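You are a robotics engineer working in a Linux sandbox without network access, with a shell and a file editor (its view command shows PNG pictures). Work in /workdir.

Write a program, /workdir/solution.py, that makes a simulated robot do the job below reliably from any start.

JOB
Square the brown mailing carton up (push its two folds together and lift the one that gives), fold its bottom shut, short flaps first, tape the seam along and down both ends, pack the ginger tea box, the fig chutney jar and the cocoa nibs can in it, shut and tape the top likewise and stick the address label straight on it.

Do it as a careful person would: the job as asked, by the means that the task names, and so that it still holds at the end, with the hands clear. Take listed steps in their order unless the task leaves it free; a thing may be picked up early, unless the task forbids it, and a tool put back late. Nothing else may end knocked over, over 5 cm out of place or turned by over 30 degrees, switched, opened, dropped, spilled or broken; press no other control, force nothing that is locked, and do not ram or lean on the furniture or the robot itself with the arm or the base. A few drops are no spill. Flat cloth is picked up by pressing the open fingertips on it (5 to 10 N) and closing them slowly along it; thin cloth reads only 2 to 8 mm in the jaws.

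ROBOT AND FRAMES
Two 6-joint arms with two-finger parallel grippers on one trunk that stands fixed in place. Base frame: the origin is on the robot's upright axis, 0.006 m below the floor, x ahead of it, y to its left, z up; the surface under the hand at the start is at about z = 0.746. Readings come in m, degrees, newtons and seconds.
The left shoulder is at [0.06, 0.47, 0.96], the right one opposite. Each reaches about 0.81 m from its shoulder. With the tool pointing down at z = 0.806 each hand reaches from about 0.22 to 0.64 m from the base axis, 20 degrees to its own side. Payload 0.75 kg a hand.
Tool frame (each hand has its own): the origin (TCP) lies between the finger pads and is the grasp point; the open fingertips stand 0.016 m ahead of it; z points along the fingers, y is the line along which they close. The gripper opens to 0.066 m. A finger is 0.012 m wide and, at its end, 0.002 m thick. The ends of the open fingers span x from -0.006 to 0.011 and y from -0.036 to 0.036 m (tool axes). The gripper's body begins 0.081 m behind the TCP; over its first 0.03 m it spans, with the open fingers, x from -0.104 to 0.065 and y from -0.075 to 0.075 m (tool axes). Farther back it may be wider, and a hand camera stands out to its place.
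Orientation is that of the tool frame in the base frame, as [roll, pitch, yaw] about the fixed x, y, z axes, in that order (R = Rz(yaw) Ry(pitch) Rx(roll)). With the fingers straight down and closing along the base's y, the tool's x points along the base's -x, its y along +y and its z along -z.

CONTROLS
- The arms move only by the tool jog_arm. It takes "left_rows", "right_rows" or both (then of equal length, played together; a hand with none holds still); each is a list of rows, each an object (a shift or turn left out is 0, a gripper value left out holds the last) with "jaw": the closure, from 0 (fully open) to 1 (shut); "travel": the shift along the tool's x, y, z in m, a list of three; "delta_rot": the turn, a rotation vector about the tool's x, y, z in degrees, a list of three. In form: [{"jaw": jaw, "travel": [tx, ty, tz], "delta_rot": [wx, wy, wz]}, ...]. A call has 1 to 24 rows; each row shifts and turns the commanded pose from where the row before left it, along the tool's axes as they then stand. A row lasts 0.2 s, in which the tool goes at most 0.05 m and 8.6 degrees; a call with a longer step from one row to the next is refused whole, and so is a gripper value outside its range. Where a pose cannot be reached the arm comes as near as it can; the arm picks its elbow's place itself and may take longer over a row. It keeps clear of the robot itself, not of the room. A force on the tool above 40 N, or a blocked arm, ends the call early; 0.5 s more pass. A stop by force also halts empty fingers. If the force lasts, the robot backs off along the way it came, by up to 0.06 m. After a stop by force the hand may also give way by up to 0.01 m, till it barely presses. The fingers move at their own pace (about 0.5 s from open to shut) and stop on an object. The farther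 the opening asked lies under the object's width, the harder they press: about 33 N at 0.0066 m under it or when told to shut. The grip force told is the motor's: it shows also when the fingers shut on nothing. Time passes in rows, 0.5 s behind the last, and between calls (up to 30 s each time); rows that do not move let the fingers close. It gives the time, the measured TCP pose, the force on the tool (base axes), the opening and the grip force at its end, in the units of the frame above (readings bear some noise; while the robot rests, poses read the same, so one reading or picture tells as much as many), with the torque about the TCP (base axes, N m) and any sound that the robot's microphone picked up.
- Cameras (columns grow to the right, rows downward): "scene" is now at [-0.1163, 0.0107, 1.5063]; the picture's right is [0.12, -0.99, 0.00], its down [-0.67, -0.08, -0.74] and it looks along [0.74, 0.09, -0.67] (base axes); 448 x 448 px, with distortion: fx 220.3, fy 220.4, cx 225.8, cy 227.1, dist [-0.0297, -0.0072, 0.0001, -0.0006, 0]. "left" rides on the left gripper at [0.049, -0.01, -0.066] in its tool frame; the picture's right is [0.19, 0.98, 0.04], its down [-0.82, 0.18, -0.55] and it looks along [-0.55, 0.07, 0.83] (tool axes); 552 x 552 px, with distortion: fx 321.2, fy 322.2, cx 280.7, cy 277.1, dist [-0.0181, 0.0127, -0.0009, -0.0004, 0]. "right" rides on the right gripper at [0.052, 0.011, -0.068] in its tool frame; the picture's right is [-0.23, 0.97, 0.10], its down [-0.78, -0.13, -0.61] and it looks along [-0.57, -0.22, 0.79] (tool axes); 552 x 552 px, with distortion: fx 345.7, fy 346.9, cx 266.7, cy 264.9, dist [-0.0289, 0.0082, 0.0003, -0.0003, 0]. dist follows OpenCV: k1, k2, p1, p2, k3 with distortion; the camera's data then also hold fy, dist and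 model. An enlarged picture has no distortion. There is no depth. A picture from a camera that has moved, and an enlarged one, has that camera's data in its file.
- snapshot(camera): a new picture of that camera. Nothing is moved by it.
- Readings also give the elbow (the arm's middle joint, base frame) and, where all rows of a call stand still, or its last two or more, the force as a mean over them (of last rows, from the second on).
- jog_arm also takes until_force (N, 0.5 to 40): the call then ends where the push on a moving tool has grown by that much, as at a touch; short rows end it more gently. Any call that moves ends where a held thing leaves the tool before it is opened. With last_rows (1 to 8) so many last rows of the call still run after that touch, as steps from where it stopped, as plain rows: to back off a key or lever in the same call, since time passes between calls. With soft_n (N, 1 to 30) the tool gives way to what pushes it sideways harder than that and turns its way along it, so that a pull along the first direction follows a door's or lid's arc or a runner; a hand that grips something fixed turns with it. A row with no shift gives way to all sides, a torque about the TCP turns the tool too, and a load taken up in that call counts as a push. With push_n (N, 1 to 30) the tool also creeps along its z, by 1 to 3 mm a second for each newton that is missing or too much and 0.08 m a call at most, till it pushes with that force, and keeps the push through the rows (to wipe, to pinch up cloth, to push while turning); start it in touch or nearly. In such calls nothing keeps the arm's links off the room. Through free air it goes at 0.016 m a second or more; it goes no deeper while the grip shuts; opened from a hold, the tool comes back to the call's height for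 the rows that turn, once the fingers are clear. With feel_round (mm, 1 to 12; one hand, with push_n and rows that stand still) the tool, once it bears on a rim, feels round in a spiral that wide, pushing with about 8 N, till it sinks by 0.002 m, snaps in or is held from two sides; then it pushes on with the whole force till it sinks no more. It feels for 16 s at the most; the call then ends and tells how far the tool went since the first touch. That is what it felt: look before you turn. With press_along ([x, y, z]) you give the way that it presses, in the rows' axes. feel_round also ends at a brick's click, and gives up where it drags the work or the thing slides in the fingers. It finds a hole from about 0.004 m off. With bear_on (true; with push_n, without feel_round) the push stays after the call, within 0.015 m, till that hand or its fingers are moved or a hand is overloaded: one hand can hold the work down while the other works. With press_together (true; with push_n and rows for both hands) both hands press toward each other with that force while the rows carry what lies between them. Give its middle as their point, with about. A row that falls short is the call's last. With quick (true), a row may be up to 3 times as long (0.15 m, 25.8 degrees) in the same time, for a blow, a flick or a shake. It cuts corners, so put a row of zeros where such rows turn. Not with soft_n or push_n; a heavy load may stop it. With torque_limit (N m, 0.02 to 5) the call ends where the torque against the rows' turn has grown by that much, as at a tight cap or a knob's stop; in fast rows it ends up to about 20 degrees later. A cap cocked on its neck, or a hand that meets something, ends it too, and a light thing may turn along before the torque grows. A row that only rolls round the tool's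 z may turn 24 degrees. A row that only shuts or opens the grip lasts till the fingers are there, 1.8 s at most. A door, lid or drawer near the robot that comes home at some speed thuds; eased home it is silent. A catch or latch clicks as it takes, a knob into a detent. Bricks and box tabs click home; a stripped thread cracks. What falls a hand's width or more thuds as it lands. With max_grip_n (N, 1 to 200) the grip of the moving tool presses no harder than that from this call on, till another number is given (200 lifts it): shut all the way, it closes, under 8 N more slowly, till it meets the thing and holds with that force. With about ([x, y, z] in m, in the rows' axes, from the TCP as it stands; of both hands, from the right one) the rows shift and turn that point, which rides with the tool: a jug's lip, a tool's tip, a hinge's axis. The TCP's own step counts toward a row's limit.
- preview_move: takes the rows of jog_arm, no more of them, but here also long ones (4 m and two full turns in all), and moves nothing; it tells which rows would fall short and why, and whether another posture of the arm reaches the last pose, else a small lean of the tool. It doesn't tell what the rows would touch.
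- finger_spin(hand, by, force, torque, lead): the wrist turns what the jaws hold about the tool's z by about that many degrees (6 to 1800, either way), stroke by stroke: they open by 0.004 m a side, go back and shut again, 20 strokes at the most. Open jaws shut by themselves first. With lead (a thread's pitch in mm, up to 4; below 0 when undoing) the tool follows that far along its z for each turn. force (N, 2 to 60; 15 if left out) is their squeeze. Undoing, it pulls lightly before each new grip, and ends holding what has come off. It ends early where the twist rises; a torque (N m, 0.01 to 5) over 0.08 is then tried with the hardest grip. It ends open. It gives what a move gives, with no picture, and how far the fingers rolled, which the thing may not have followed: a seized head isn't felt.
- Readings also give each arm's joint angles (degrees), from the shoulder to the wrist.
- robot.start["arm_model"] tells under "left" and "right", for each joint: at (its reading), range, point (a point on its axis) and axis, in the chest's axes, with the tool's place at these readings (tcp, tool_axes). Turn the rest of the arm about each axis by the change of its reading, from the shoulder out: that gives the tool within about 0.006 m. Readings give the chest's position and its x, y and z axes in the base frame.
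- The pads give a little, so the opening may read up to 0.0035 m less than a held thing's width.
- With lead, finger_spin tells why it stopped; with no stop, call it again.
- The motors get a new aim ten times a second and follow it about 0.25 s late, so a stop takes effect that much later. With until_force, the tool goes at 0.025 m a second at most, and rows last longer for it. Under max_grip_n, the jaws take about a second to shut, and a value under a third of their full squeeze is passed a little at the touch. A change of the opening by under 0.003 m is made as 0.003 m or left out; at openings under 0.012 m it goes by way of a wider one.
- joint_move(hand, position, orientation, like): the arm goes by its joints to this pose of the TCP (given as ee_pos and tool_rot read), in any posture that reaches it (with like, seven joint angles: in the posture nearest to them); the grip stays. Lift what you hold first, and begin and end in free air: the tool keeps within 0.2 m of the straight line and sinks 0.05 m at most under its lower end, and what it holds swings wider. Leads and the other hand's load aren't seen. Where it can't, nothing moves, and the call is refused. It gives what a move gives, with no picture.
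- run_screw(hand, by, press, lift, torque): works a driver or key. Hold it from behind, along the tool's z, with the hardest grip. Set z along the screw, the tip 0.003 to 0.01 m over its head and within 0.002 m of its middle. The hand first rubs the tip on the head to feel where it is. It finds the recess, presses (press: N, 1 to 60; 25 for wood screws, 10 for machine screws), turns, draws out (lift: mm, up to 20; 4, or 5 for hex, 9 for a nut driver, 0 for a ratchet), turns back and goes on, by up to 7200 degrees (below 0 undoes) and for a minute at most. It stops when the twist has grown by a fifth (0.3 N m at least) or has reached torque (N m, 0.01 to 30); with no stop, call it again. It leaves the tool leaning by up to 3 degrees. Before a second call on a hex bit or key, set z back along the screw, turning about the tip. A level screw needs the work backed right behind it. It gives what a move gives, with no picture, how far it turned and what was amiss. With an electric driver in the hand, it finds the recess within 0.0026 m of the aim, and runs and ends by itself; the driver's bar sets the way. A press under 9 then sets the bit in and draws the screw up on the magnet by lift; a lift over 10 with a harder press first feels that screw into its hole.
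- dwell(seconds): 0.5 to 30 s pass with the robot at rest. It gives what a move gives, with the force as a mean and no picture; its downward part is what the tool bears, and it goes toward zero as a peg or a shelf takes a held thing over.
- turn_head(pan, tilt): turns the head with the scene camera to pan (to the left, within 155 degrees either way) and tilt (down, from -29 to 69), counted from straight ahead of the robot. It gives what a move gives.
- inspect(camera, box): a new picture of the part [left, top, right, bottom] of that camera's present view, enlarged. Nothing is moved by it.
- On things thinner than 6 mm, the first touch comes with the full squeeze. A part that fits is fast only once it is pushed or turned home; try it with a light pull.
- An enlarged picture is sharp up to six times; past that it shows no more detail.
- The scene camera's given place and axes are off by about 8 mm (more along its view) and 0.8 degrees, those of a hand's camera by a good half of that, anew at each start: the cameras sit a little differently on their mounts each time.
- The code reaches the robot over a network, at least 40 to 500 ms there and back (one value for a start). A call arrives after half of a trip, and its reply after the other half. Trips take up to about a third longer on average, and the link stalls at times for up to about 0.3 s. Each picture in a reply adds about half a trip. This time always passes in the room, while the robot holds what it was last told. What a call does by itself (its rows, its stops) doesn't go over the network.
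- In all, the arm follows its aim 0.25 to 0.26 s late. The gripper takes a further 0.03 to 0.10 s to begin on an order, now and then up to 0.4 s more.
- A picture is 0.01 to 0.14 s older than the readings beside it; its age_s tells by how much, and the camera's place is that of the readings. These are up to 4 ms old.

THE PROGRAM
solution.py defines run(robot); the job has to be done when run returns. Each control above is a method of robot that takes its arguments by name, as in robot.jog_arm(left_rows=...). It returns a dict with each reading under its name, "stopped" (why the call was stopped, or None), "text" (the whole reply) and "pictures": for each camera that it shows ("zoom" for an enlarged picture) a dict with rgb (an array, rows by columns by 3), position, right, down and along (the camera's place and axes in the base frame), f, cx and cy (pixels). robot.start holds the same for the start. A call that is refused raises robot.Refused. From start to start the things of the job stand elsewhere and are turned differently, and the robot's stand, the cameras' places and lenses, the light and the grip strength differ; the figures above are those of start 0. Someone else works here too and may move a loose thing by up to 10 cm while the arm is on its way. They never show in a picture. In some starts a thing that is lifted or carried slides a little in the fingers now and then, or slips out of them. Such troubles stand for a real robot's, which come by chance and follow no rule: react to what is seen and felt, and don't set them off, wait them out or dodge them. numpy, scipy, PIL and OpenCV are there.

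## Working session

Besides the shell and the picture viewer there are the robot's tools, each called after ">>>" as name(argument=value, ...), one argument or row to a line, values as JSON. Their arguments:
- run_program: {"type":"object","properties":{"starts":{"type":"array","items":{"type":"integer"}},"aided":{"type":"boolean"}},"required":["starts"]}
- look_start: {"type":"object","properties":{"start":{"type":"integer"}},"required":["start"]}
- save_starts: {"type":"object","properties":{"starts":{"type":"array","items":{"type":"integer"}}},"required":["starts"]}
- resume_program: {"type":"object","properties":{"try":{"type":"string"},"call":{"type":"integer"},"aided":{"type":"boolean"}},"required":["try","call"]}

Start 0 reads:
t: 0.0
left_ee_pos: [0.3789, 0.1772, 1.0011]
left_tool_rot: [179.4, -0.6, -180.0]
left_force: [-1.4, -1.1, 0.5]
left_wrist_torque: [-0.02, -0.04, -0.03]
left_grip_width: 0.0659
left_finger_force: 0.1
left_joint angles: [42.5, 15.5, 0.0, 80.7, 0.0, 84.7, 42.5]
left_elbow: [0.1609, 0.377, 1.2331]
right_ee_pos: [0.3377, -0.1067, 1.0503]
right_tool_rot: [-179.3, -0.4, -180.0]
right_force: [0.1, -0.2, -0.6]
right_wrist_torque: [-0.01, 0.01, 0.03]
right_grip_width: 0.0659
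right_finger_force: 0.0
right_joint angles: [52.6, 20.7, 0.0, 63.5, 0.0, 96.6, 52.6]
right_elbow: [0.1582, -0.3421, 1.2199]
chest position: [-0.0, -0.0, 0.9602]
chest axes: [[1.0, 0.0, 0.0], [0.0, 1.0, 0.0], [0.0, 0.0, 1.0]]
head pan, tilt: [6.7, 42.1]
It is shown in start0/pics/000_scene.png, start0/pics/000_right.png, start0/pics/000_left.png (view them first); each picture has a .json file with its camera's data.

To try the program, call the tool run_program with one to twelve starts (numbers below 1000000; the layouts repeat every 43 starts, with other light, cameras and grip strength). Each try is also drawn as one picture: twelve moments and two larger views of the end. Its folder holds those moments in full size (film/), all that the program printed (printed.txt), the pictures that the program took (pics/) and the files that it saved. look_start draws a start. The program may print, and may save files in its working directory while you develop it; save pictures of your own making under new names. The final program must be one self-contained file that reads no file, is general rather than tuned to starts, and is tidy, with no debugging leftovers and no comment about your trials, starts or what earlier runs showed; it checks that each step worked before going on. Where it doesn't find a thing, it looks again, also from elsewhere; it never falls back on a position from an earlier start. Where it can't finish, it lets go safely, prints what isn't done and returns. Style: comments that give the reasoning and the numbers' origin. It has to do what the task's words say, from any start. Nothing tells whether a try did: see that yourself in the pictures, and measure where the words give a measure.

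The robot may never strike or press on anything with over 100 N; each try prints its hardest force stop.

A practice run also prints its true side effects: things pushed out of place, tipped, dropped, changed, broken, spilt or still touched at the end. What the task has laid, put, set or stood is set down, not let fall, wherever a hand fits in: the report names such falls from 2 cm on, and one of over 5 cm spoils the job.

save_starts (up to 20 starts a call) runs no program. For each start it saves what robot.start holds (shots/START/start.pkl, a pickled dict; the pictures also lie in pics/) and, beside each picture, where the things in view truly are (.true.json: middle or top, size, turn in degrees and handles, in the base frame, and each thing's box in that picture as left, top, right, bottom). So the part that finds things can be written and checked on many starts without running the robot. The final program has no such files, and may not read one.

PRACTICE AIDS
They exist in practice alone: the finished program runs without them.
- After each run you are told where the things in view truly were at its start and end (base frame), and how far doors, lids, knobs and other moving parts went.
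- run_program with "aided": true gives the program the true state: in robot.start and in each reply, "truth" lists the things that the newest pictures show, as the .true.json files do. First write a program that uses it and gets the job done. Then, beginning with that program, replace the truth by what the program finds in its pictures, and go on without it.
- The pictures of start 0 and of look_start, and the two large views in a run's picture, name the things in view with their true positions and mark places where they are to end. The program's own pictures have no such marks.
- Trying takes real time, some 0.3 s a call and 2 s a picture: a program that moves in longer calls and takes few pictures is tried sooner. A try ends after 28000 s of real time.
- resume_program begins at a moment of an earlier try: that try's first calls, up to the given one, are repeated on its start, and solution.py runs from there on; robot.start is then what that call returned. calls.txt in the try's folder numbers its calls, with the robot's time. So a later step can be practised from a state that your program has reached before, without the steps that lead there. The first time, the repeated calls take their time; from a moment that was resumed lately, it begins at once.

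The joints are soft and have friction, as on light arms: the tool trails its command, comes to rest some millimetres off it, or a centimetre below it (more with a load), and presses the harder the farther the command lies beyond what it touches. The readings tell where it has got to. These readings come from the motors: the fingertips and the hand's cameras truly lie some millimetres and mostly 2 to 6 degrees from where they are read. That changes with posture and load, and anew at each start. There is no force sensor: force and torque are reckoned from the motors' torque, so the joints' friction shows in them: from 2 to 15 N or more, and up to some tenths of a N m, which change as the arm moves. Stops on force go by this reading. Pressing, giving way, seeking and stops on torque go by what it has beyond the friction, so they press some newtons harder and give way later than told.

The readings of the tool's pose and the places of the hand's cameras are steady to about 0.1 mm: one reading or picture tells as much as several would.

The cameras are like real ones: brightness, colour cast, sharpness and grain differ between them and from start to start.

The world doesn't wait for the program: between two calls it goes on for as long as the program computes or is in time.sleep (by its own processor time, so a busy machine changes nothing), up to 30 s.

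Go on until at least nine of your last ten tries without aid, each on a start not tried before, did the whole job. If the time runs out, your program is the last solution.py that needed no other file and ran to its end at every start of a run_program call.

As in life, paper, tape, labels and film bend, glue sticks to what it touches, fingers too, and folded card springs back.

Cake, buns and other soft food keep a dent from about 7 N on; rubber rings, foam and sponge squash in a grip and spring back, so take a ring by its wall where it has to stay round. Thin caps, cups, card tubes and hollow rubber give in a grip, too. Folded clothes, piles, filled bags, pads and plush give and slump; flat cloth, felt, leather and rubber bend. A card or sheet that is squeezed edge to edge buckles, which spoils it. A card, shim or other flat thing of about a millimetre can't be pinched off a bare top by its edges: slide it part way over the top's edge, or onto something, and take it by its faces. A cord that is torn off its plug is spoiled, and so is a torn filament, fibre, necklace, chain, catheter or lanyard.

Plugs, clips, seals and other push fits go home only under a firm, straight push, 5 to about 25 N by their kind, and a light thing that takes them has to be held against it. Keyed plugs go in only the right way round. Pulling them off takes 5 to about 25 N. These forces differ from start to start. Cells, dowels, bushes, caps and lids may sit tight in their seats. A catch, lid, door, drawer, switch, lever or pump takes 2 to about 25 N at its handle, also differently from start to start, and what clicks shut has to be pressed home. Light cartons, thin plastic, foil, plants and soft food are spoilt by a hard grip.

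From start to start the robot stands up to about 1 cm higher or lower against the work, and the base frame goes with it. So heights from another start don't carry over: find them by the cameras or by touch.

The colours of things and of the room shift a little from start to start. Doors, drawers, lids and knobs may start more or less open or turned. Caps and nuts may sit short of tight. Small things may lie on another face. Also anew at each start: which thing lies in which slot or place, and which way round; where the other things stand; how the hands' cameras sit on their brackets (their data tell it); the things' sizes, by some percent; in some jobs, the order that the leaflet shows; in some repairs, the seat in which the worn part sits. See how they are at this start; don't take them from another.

```bash
cd /workdir; ls -laR . | head -50; cat start0/pics/*.json; nproc; free -g; python3 -V
```

```text
.:
total 16
drwxr-xr-x  4 agent agent 4096 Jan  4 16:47 .
drwxr-xr-x 22 root  root  4096 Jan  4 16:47 ..
drwxr-xr-x  2 agent agent 4096 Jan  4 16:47 pics
drwxr-xr-x  3 agent agent 4096 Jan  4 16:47 start0

./pics:
total 8
drwxr-xr-x 2 agent agent 4096 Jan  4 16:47 .
drwxr-xr-x 4 agent agent 4096 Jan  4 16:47 ..

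./start0:
total 12
drwxr-xr-x 3 agent agent 4096 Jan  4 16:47 .
drwxr-xr-x 4 agent agent 4096 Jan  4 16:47 ..
drwxr-xr-x 2 agent agent 4096 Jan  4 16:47 pics

./start0/pics:
total 1240
drwxr-xr-x 2 agent agent   4096 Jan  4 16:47 .
drwxr-xr-x 3 agent agent   4096 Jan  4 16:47 ..
-rw-r--r-- 1 agent agent    277 Jan  1  1970 000_left.json
-rw-r--r-- 1 agent agent 451509 Jan  1  1970 000_left.png
-rw-r--r-- 1 agent agent    279 Jan  1  1970 000_right.json
-rw-r--r-- 1 agent agent 452122 Jan  1  1970 000_right.png
-rw-r--r-- 1 agent agent    277 Jan  1  1970 000_scene.json
-rw-r--r-- 1 agent agent 337545 Jan  1  1970 000_scene.png
{"position": [0.3308, 0.1656, 1.0654], "right": [-0.191, 0.9812, -0.0263], "down": [0.8214, 0.1745, 0.543], "along": [0.5374, 0.0821, -0.8393], "f": 321.2, "cx": 280.7, "cy": 277.1, "fy": 322.2, "dist": [-0.0181, 0.0127, -0.0009, -0.0004, 0], "model": "radial", "age_s": 0.031}{"position": [0.2864, -0.0941, 1.1187], "right": [0.2334, 0.9659, -0.1125], "down": [0.7885, -0.1204, 0.6031], "along": [0.569, -0.2296, -0.7896], "f": 345.7, "cx": 266.7, "cy": 264.9, "fy": 346.9, "dist": [-0.0289, 0.0082, 0.0003, -0.0003, 0], "model": "radial", "age_s": 0.033}{"position": [-0.1163, 0.0107, 1.5063], "right": [0.1171, -0.9931, 0.0], "down": [-0.6655, -0.0785, -0.7422], "along": [0.7371, 0.087, -0.6701], "f": 220.3, "cx": 225.8, "cy": 227.1, "fy": 220.4, "dist": [-0.0297, -0.0072, 0.0001, -0.0006, 0], "model": "radial", "age_s": 0.03}2
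               total        used        free      shared  buff/cache   available
Mem:               3           0           3           0           0           3
Swap:              0           0           0
Python 3.13.15
```

View /workdir/start0/pics/000_scene.png

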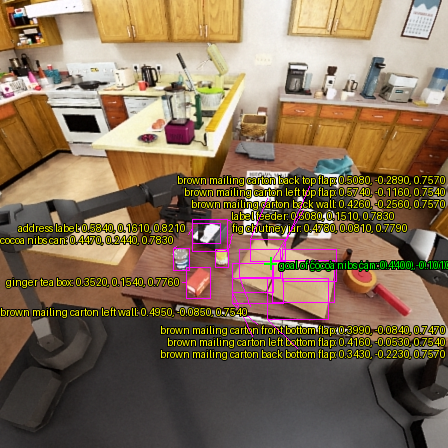

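View /workdir/start0/pics/000_right.png

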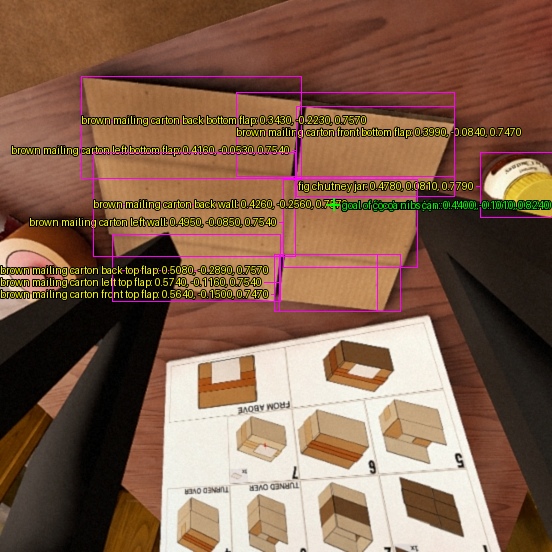

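View /workdir/start0/pics/000_left.png

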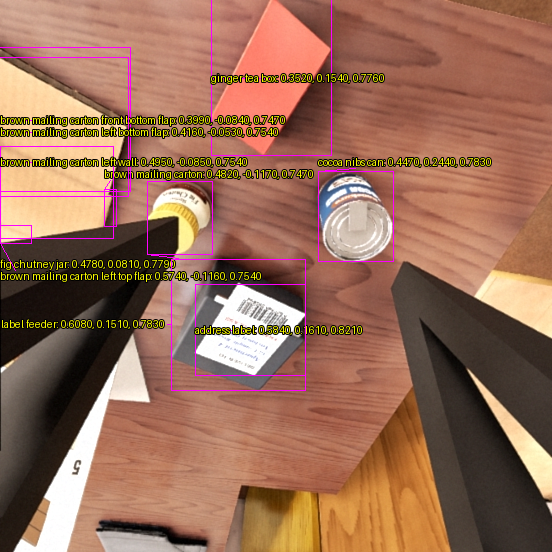

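>>> save_starts(
  starts=[0,1,2,3,4,5,6,7,8,9,10,11,12,13,14,15,16,17,18,19],
)

```text
shots/0: start.pkl, pics/000_scene.true.json, pics/000_right.true.json, pics/000_left.true.json
shots/1: start.pkl, pics/000_scene.true.json, pics/000_right.true.json, pics/000_left.true.json
shots/2: start.pkl, pics/000_scene.true.json, pics/000_right.true.json, pics/000_left.true.json
shots/3: start.pkl, pics/000_scene.true.json, pics/000_right.true.json, pics/000_left.true.json
shots/4: start.pkl, pics/000_scene.true.json, pics/000_right.true.json, pics/000_left.true.json
shots/5: start.pkl, pics/000_scene.true.json, pics/000_right.true.json, pics/000_left.true.json
shots/6: start.pkl, pics/000_scene.true.json, pics/000_right.true.json, pics/000_left.true.json
shots/7: start.pkl, pics/000_scene.true.json, pics/000_right.true.json, pics/000_left.true.json
shots/8: start.pkl, pics/000_scene.true.json, pics/000_right.true.json, pics/000_left.true.json
shots/9: start.pkl, pics/000_scene.true.json, pics/000_right.true.json, pics/000_left.true.json
shots/10: start.pkl, pics/000_scene.true.json, pics/000_right.true.json, pics/000_left.true.json
shots/11: start.pkl, pics/000_scene.true.json, pics/000_right.true.json, pics/000_left.true.json
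shots/12: start.pkl, pics/000_scene.true.json, pics/000_right.true.json, pics/000_left.true.json
shots/13: start.pkl, pics/000_scene.true.json, pics/000_right.true.json, pics/000_left.true.json
shots/14: start.pkl, pics/000_scene.true.json, pics/000_right.true.json, pics/000_left.true.json
shots/15: start.pkl, pics/000_scene.true.json, pics/000_right.true.json, pics/000_left.true.json
shots/16: start.pkl, pics/000_scene.true.json, pics/000_right.true.json, pics/000_left.true.json
shots/17: start.pkl, pics/000_scene.true.json, pics/000_right.true.json, pics/000_left.true.json
shots/18: start.pkl, pics/000_scene.true.json, pics/000_right.true.json, pics/000_left.true.json
shots/19: start.pkl, pics/000_scene.true.json, pics/000_right.true.json, pics/000_left.true.json
```

```bash
cd /workdir; ls shots/0/pics; for c in scene right left; do echo $c; python3 -c "
import json
d=json.load(open('shots/0/pics/000_$c.true.json'))
if isinstance(d,dict):
  for k,v in d.items():
    if isinstance(v,list):
      for x in v: print(k,x)
    else: print(k,v)
else:
  for x in d: print(x)
"; done; python3 -c "
import pickle
d=pickle.load(open('shots/0/start.pkl','rb'))
for k,v in d.items():
  if k=='pictures':
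    for c,p in v.items(): print(c,{a:(b if a!='rgb' else b.shape) for a,b in p.items()})
  else: print(k,v)
"; pip list 2>/dev/null
```

```text
000_left.json
000_left.png
000_left.true.json
000_right.json
000_right.png
000_right.true.json
000_scene.json
000_scene.png
000_scene.true.json
scene
time_s 0.0
things {'name': 'brown mailing carton', 'centre': [0.482, -0.117, 0.747], 'size': [0.22, 0.101, 0.004], 'yaw': -112.0, 'tilt': 0, 'foot_top_z': [0.746, 0.749]}
things {'name': 'ginger tea box', 'centre': [0.352, 0.154, 0.776], 'size': [0.083, 0.048, 0.061], 'yaw': -26.0, 'tilt': 0, 'foot_top_z': [0.746, 0.807], 'box': [186, 267, 210, 298]}
things {'name': 'brown mailing carton inside', 'top': [0.44, -0.101, 0.824], 'size': [0.208, 0.138], 'yaw': -112.0}
things {'name': 'fig chutney jar', 'centre': [0.478, 0.081, 0.779], 'size': [0.052, 0.052, 0.066], 'yaw': -93.0, 'tilt': 0, 'foot_top_z': [0.746, 0.812], 'box': [215, 249, 228, 267]}
things {'name': 'cocoa nibs can', 'centre': [0.447, 0.244, 0.783], 'size': [0.057, 0.057, 0.074], 'yaw': -76.0, 'tilt': 0, 'foot_top_z': [0.746, 0.82], 'box': [173, 248, 189, 270]}
things {'name': 'address label', 'centre': [0.584, 0.161, 0.821], 'size': [0.076, 0.114, 0.0], 'yaw': -112.0, 'tilt': 0, 'foot_top_z': [0.82, 0.822], 'box': [192, 223, 220, 243]}
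things {'name': 'brown mailing carton front bottom flap', 'centre': [0.399, -0.084, 0.747], 'handles': [[0.385, -0.04, 0.747]], 'moves': 'turns', 'axis': [0.37, 0.93, 0.0], 'pivot': [0.435, -0.098, 0.747], 'now': 0.0, 'shut_open': [90.0, 0.0], 'box': [232, 278, 283, 303]}
things {'name': 'brown mailing carton left bottom flap', 'centre': [0.416, -0.053, 0.754], 'handles': [[0.379, -0.064, 0.755]], 'moves': 'turns', 'axis': [-0.37, -0.93, 0.03], 'pivot': [0.451, -0.067, 0.754], 'now': 0.0, 'shut_open': [90.0, 0.0], 'box': [232, 263, 273, 292]}
things {'name': 'brown mailing carton back bottom flap', 'centre': [0.343, -0.223, 0.757], 'handles': [[0.302, -0.245, 0.757]], 'moves': 'turns', 'axis': [-0.37, -0.93, 0.0], 'pivot': [0.379, -0.238, 0.757], 'now': 0.0, 'shut_open': [90.0, 0.0], 'box': [267, 278, 328, 319]}
things {'name': 'label feeder', 'centre': [0.608, 0.151, 0.783], 'size': [0.12, 0.118, 0.075], 'yaw': -112.0, 'tilt': 0, 'foot_top_z': [0.746, 0.821], 'box': [192, 219, 227, 251]}
things {'name': 'brown mailing carton left wall', 'centre': [0.495, -0.085, 0.754], 'moves': 'turns', 'axis': [-0.93, 0.37, 0.0], 'pivot': [0.467, -0.154, 0.755], 'now': 2.0, 'shut_open': [90.0, 0.0], 'box': [239, 249, 280, 277]}
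things {'name': 'brown mailing carton back wall', 'centre': [0.426, -0.256, 0.757], 'moves': 'turns', 'axis': [-0.93, 0.37, 0.0], 'pivot': [0.385, -0.359, 0.755], 'now': 178.0, 'shut_open': [90.0, 0.0], 'box': [272, 260, 334, 302]}
things {'name': 'brown mailing carton left top flap', 'centre': [0.574, -0.116, 0.754], 'handles': [[0.601, -0.127, 0.754]], 'moves': 'turns', 'axis': [0.37, 0.93, -0.03], 'pivot': [0.538, -0.102, 0.754], 'now': 0.0, 'shut_open': [90.0, 0.0], 'box': [250, 239, 285, 261]}
things {'name': 'brown mailing carton front top flap', 'centre': [0.564, -0.15, 0.747], 'handles': [[0.592, -0.161, 0.747]], 'moves': 'turns', 'axis': [-0.37, -0.93, 0.0], 'pivot': [0.529, -0.136, 0.747], 'now': 0.0, 'shut_open': [90.0, 0.0]}
things {'name': 'brown mailing carton back top flap', 'centre': [0.508, -0.289, 0.757], 'handles': [[0.536, -0.301, 0.757]], 'moves': 'turns', 'axis': [0.37, 0.93, 0.0], 'pivot': [0.473, -0.275, 0.757], 'now': 0.0, 'shut_open': [90.0, 0.0], 'box': [282, 249, 336, 281]}
right
time_s 0.0
things {'name': 'brown mailing carton', 'centre': [0.482, -0.117, 0.747], 'size': [0.22, 0.101, 0.004], 'yaw': -112.0, 'tilt': 0, 'foot_top_z': [0.746, 0.749]}
things {'name': 'ginger tea box', 'centre': [0.352, 0.154, 0.776], 'size': [0.083, 0.048, 0.061], 'yaw': -26.0, 'tilt': 0, 'foot_top_z': [0.746, 0.807]}
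things {'name': 'brown mailing carton inside', 'top': [0.44, -0.101, 0.824], 'size': [0.208, 0.138], 'yaw': -112.0}
things {'name': 'fig chutney jar', 'centre': [0.478, 0.081, 0.779], 'size': [0.052, 0.052, 0.066], 'yaw': -93.0, 'tilt': 0, 'foot_top_z': [0.746, 0.812], 'box': [480, 152, 558, 217]}
things {'name': 'cocoa nibs can', 'centre': [0.447, 0.244, 0.783], 'size': [0.057, 0.057, 0.074], 'yaw': -76.0, 'tilt': 0, 'foot_top_z': [0.746, 0.82]}
things {'name': 'address label', 'centre': [0.584, 0.161, 0.821], 'size': [0.076, 0.114, 0.0], 'yaw': -112.0, 'tilt': 0, 'foot_top_z': [0.82, 0.822]}
things {'name': 'brown mailing carton front bottom flap', 'centre': [0.399, -0.084, 0.747], 'handles': [[0.385, -0.04, 0.747]], 'moves': 'turns', 'axis': [0.37, 0.93, 0.0], 'pivot': [0.435, -0.098, 0.747], 'now': 0.0, 'shut_open': [90.0, 0.0], 'box': [236, 92, 454, 176]}
things {'name': 'brown mailing carton left bottom flap', 'centre': [0.416, -0.053, 0.754], 'handles': [[0.379, -0.064, 0.755]], 'moves': 'turns', 'axis': [-0.37, -0.93, 0.03], 'pivot': [0.451, -0.067, 0.754], 'now': 0.0, 'shut_open': [90.0, 0.0], 'box': [296, 106, 454, 196]}
things {'name': 'brown mailing carton back bottom flap', 'centre': [0.343, -0.223, 0.757], 'handles': [[0.302, -0.245, 0.757]], 'moves': 'turns', 'axis': [-0.37, -0.93, 0.0], 'pivot': [0.379, -0.238, 0.757], 'now': 0.0, 'shut_open': [90.0, 0.0], 'box': [81, 76, 301, 178]}
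things {'name': 'label feeder', 'centre': [0.608, 0.151, 0.783], 'size': [0.12, 0.118, 0.075], 'yaw': -112.0, 'tilt': 0, 'foot_top_z': [0.746, 0.821]}
things {'name': 'brown mailing carton left wall', 'centre': [0.495, -0.085, 0.754], 'moves': 'turns', 'axis': [-0.93, 0.37, 0.0], 'pivot': [0.467, -0.154, 0.755], 'now': 2.0, 'shut_open': [90.0, 0.0], 'box': [283, 179, 417, 267]}
things {'name': 'brown mailing carton back wall', 'centre': [0.426, -0.256, 0.757], 'moves': 'turns', 'axis': [-0.93, 0.37, 0.0], 'pivot': [0.385, -0.359, 0.755], 'now': 178.0, 'shut_open': [90.0, 0.0], 'box': [93, 152, 295, 256]}
things {'name': 'brown mailing carton left top flap', 'centre': [0.574, -0.116, 0.754], 'handles': [[0.601, -0.127, 0.754]], 'moves': 'turns', 'axis': [0.37, 0.93, -0.03], 'pivot': [0.538, -0.102, 0.754], 'now': 0.0, 'shut_open': [90.0, 0.0], 'box': [279, 254, 400, 311]}
things {'name': 'brown mailing carton front top flap', 'centre': [0.564, -0.15, 0.747], 'handles': [[0.592, -0.161, 0.747]], 'moves': 'turns', 'axis': [-0.37, -0.93, 0.0], 'pivot': [0.529, -0.136, 0.747], 'now': 0.0, 'shut_open': [90.0, 0.0], 'box': [274, 254, 377, 311]}
things {'name': 'brown mailing carton back top flap', 'centre': [0.508, -0.289, 0.757], 'handles': [[0.536, -0.301, 0.757]], 'moves': 'turns', 'axis': [0.37, 0.93, 0.0], 'pivot': [0.473, -0.275, 0.757], 'now': 0.0, 'shut_open': [90.0, 0.0], 'box': [112, 234, 280, 301]}
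left
time_s 0.0
things {'name': 'brown mailing carton', 'centre': [0.482, -0.117, 0.747], 'size': [0.22, 0.101, 0.004], 'yaw': -112.0, 'tilt': 0, 'foot_top_z': [0.746, 0.749], 'box': [104, 189, 116, 226]}
things {'name': 'ginger tea box', 'centre': [0.352, 0.154, 0.776], 'size': [0.083, 0.048, 0.061], 'yaw': -26.0, 'tilt': 0, 'foot_top_z': [0.746, 0.807], 'box': [211, -2, 331, 155]}
things {'name': 'brown mailing carton inside', 'top': [0.44, -0.101, 0.824], 'size': [0.208, 0.138], 'yaw': -112.0}
things {'name': 'fig chutney jar', 'centre': [0.478, 0.081, 0.779], 'size': [0.052, 0.052, 0.066], 'yaw': -93.0, 'tilt': 0, 'foot_top_z': [0.746, 0.812], 'box': [147, 181, 212, 254]}
things {'name': 'cocoa nibs can', 'centre': [0.447, 0.244, 0.783], 'size': [0.057, 0.057, 0.074], 'yaw': -76.0, 'tilt': 0, 'foot_top_z': [0.746, 0.82], 'box': [318, 171, 393, 261]}
things {'name': 'address label', 'centre': [0.584, 0.161, 0.821], 'size': [0.076, 0.114, 0.0], 'yaw': -112.0, 'tilt': 0, 'foot_top_z': [0.82, 0.822], 'box': [195, 284, 305, 375]}
things {'name': 'brown mailing carton front bottom flap', 'centre': [0.399, -0.084, 0.747], 'handles': [[0.385, -0.04, 0.747]], 'moves': 'turns', 'axis': [0.37, 0.93, 0.0], 'pivot': [0.435, -0.098, 0.747], 'now': 0.0, 'shut_open': [90.0, 0.0], 'box': [-1, 47, 130, 191]}
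things {'name': 'brown mailing carton left bottom flap', 'centre': [0.416, -0.053, 0.754], 'handles': [[0.379, -0.064, 0.755]], 'moves': 'turns', 'axis': [-0.37, -0.93, 0.03], 'pivot': [0.451, -0.067, 0.754], 'now': 0.0, 'shut_open': [90.0, 0.0], 'box': [-1, 57, 128, 196]}
things {'name': 'brown mailing carton back bottom flap', 'centre': [0.343, -0.223, 0.757], 'handles': [[0.302, -0.245, 0.757]], 'moves': 'turns', 'axis': [-0.37, -0.93, 0.0], 'pivot': [0.379, -0.238, 0.757], 'now': 0.0, 'shut_open': [90.0, 0.0]}
things {'name': 'label feeder', 'centre': [0.608, 0.151, 0.783], 'size': [0.12, 0.118, 0.075], 'yaw': -112.0, 'tilt': 0, 'foot_top_z': [0.746, 0.821], 'box': [171, 259, 305, 390]}
things {'name': 'brown mailing carton left wall', 'centre': [0.495, -0.085, 0.754], 'moves': 'turns', 'axis': [-0.93, 0.37, 0.0], 'pivot': [0.467, -0.154, 0.755], 'now': 2.0, 'shut_open': [90.0, 0.0], 'box': [0, 146, 113, 238]}
things {'name': 'brown mailing carton back wall', 'centre': [0.426, -0.256, 0.757], 'moves': 'turns', 'axis': [-0.93, 0.37, 0.0], 'pivot': [0.385, -0.359, 0.755], 'now': 178.0, 'shut_open': [90.0, 0.0]}
things {'name': 'brown mailing carton left top flap', 'centre': [0.574, -0.116, 0.754], 'handles': [[0.601, -0.127, 0.754]], 'moves': 'turns', 'axis': [0.37, 0.93, -0.03], 'pivot': [0.538, -0.102, 0.754], 'now': 0.0, 'shut_open': [90.0, 0.0], 'box': [0, 225, 31, 243]}
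things {'name': 'brown mailing carton front top flap', 'centre': [0.564, -0.15, 0.747], 'handles': [[0.592, -0.161, 0.747]], 'moves': 'turns', 'axis': [-0.37, -0.93, 0.0], 'pivot': [0.529, -0.136, 0.747], 'now': 0.0, 'shut_open': [90.0, 0.0]}
things {'name': 'brown mailing carton back top flap', 'centre': [0.508, -0.289, 0.757], 'handles': [[0.536, -0.301, 0.757]], 'moves': 'turns', 'axis': [0.37, 0.93, 0.0], 'pivot': [0.473, -0.275, 0.757], 'now': 0.0, 'shut_open': [90.0, 0.0]}
stopped None
text t: 0.0
left_ee_pos: [0.3789, 0.1772, 1.0011]
left_tool_rot: [179.4, -0.6, -180.0]
left_force: [-1.4, -1.1, 0.5]
left_wrist_torque: [-0.02, -0.04, -0.03]
left_grip_width: 0.0659
left_finger_force: 0.1
left_joint angles: [42.5, 15.5, 0.0, 80.7, 0.0, 84.7, 42.5]
left_elbow: [0.1609, 0.377, 1.2331]
right_ee_pos: [0.3377, -0.1067, 1.0503]
right_tool_rot: [-179.3, -0.4, -180.0]
right_force: [0.1, -0.2, -0.6]
right_wrist_torque: [-0.01, 0.01, 0.03]
right_grip_width: 0.0659
right_finger_force: 0.0
right_joint angles: [52.6, 20.7, 0.0, 63.5, 0.0, 96.6, 52.6]
right_elbow: [0.1582, -0.3421, 1.2199]
chest position: [-0.0, -0.0, 0.9602]
chest axes: [[1.0, 0.0, 0.0], [0.0, 1.0, 0.0], [0.0, 0.0, 1.0]]
head pan, tilt: [6.7, 42.1]
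t 0.0
left_ee_pos [0.3789, 0.1772, 1.0011]
left_tool_rot [179.4, -0.6, -180.0]
left_force [-1.4, -1.1, 0.5]
left_wrist_torque [-0.02, -0.04, -0.03]
left_grip_width 0.0659
left_finger_force 0.1
left_joint angles [42.5, 15.5, 0.0, 80.7, 0.0, 84.7, 42.5]
left_elbow [0.1609, 0.377, 1.2331]
right_ee_pos [0.3377, -0.1067, 1.0503]
right_tool_rot [-179.3, -0.4, -180.0]
right_force [0.1, -0.2, -0.6]
right_wrist_torque [-0.01, 0.01, 0.03]
right_grip_width 0.0659
right_finger_force 0.0
right_joint angles [52.6, 20.7, 0.0, 63.5, 0.0, 96.6, 52.6]
right_elbow [0.1582, -0.3421, 1.2199]
chest position [-0.0, -0.0, 0.9602]
chest axes [[1.0, 0.0, 0.0], [0.0, 1.0, 0.0], [0.0, 0.0, 1.0]]
head pan, tilt [6.7, 42.1]
scene {'position': array([-0.1163,  0.0107,  1.5063]), 'right': array([ 0.1171, -0.9931,  0.    ]), 'down': array([-0.6655, -0.0785, -0.7422]), 'along': array([ 0.7371,  0.087 , -0.6701]), 'f': 220.3, 'cx': 225.8, 'cy': 227.1, 'fy': 220.4, 'dist': array([-0.0297, -0.0072,  0.0001, -0.0006,  0.    ]), 'model': 'radial', 'age_s': 0.03, 'rgb': (448, 448, 3)}
right {'position': array([ 0.2864, -0.0941,  1.1187]), 'right': array([ 0.2334,  0.9659, -0.1125]), 'down': array([ 0.7885, -0.1204,  0.6031]), 'along': array([ 0.569 , -0.2296, -0.7896]), 'f': 345.7, 'cx': 266.7, 'cy': 264.9, 'fy': 346.9, 'dist': array([-0.0289,  0.0082,  0.0003, -0.0003,  0.    ]), 'model': 'radial', 'age_s': 0.033, 'rgb': (552, 552, 3)}
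left {'position': array([0.3308, 0.1656, 1.0654]), 'right': array([-0.191 ,  0.9812, -0.0263]), 'down': array([0.8214, 0.1745, 0.543 ]), 'along': array([ 0.5374,  0.0821, -0.8393]), 'f': 321.2, 'cx': 280.7, 'cy': 277.1, 'fy': 322.2, 'dist': array([-0.0181,  0.0127, -0.0009, -0.0004,  0.    ]), 'model': 'radial', 'age_s': 0.031, 'rgb': (552, 552, 3)}
arm_model {'left': {'at': [42.54, 15.54, 0.0, 80.66, 0.0, 84.67, 42.53], 'range': [[-175.0, 175.0], [-104.0, 70.0], [0.0, 0.0], [2.0, 178.0], [-175.0, 175.0], [-105.0, 126.0], [-175.0, 175.0]], 'point': [[0.06, 0.47, -0.048], [0.06, 0.47, 0.0], [0.06, 0.47, 0.0], [0.1615, 0.3769, 0.2731], [0.308, 0.2425, 0.2515], [0.3812, 0.1752, 0.2407], [0.3801, 0.1763, 0.136]], 'axis': [[0.0, 0.0, -1.0], [0.6761, 0.7368, 0.0], [0.0, 0.0, 0.0], [0.6761, 0.7368, 0.0], [-0.7325, 0.6721, 0.1079], [0.6761, 0.7368, 0.0], [0.0111, -0.0102, 0.9999]], 'slides': [False, False, False, False, False, False, False], 'tcp': [0.3791, 0.1773, 0.041], 'tool_axes': [[-0.9999, -0.0007, 0.0103], [-0.0005, 0.9999, 0.0102], [-0.0103, 0.0102, -0.9999]]}, 'right': {'at': [52.62, 20.68, 0.0, 63.5, -0.01, 96.64, 52.57], 'range': [[-175.0, 175.0], [-104.0, 70.0], [0.0, 0.0], [2.0, 178.0], [-175.0, 175.0], [-105.0, 126.0], [-175.0, 175.0]], 'point': [[0.06, -0.47, -0.0481], [0.06, -0.47, 0.0], [0.06, -0.47, 0.0], [0.1581, -0.3415, 0.2596], [0.2789, -0.1834, 0.2799], [0.3393, -0.1044, 0.29], [0.3384, -0.1056, 0.1853]], 'axis': [[0.0, 0.0, 1.0], [-0.7946, 0.6071, 0.0], [0.0, 0.0, 0.0], [-0.7946, 0.6071, 0.0], [0.604, 0.7905, 0.1013], [-0.7946, 0.6071, -0.0002], [-0.0085, -0.0116, -0.9999]], 'slides': [False, False, False, False, False, False, False], 'tcp': [0.3377, -0.1067, 0.0903], 'tool_axes': [[-1.0, -0.0001, 0.0077], [-0.0002, 0.9999, -0.0116], [-0.0077, -0.0116, -0.9999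]]}}
```

```bash
cd /workdir; python3 -c "
from PIL import Image
W=Image.new('RGB',(1800,1440))
for i in range(12):
  im=Image.open(f'shots/{i}/pics/000_scene.png').crop((100,150,448,358)).resize((600,360),Image.LANCZOS)
  W.paste(im,((i%3)*600,(i//3)*360))
W.save('/tmp/m.png')
"
```

```text
(no output)
```

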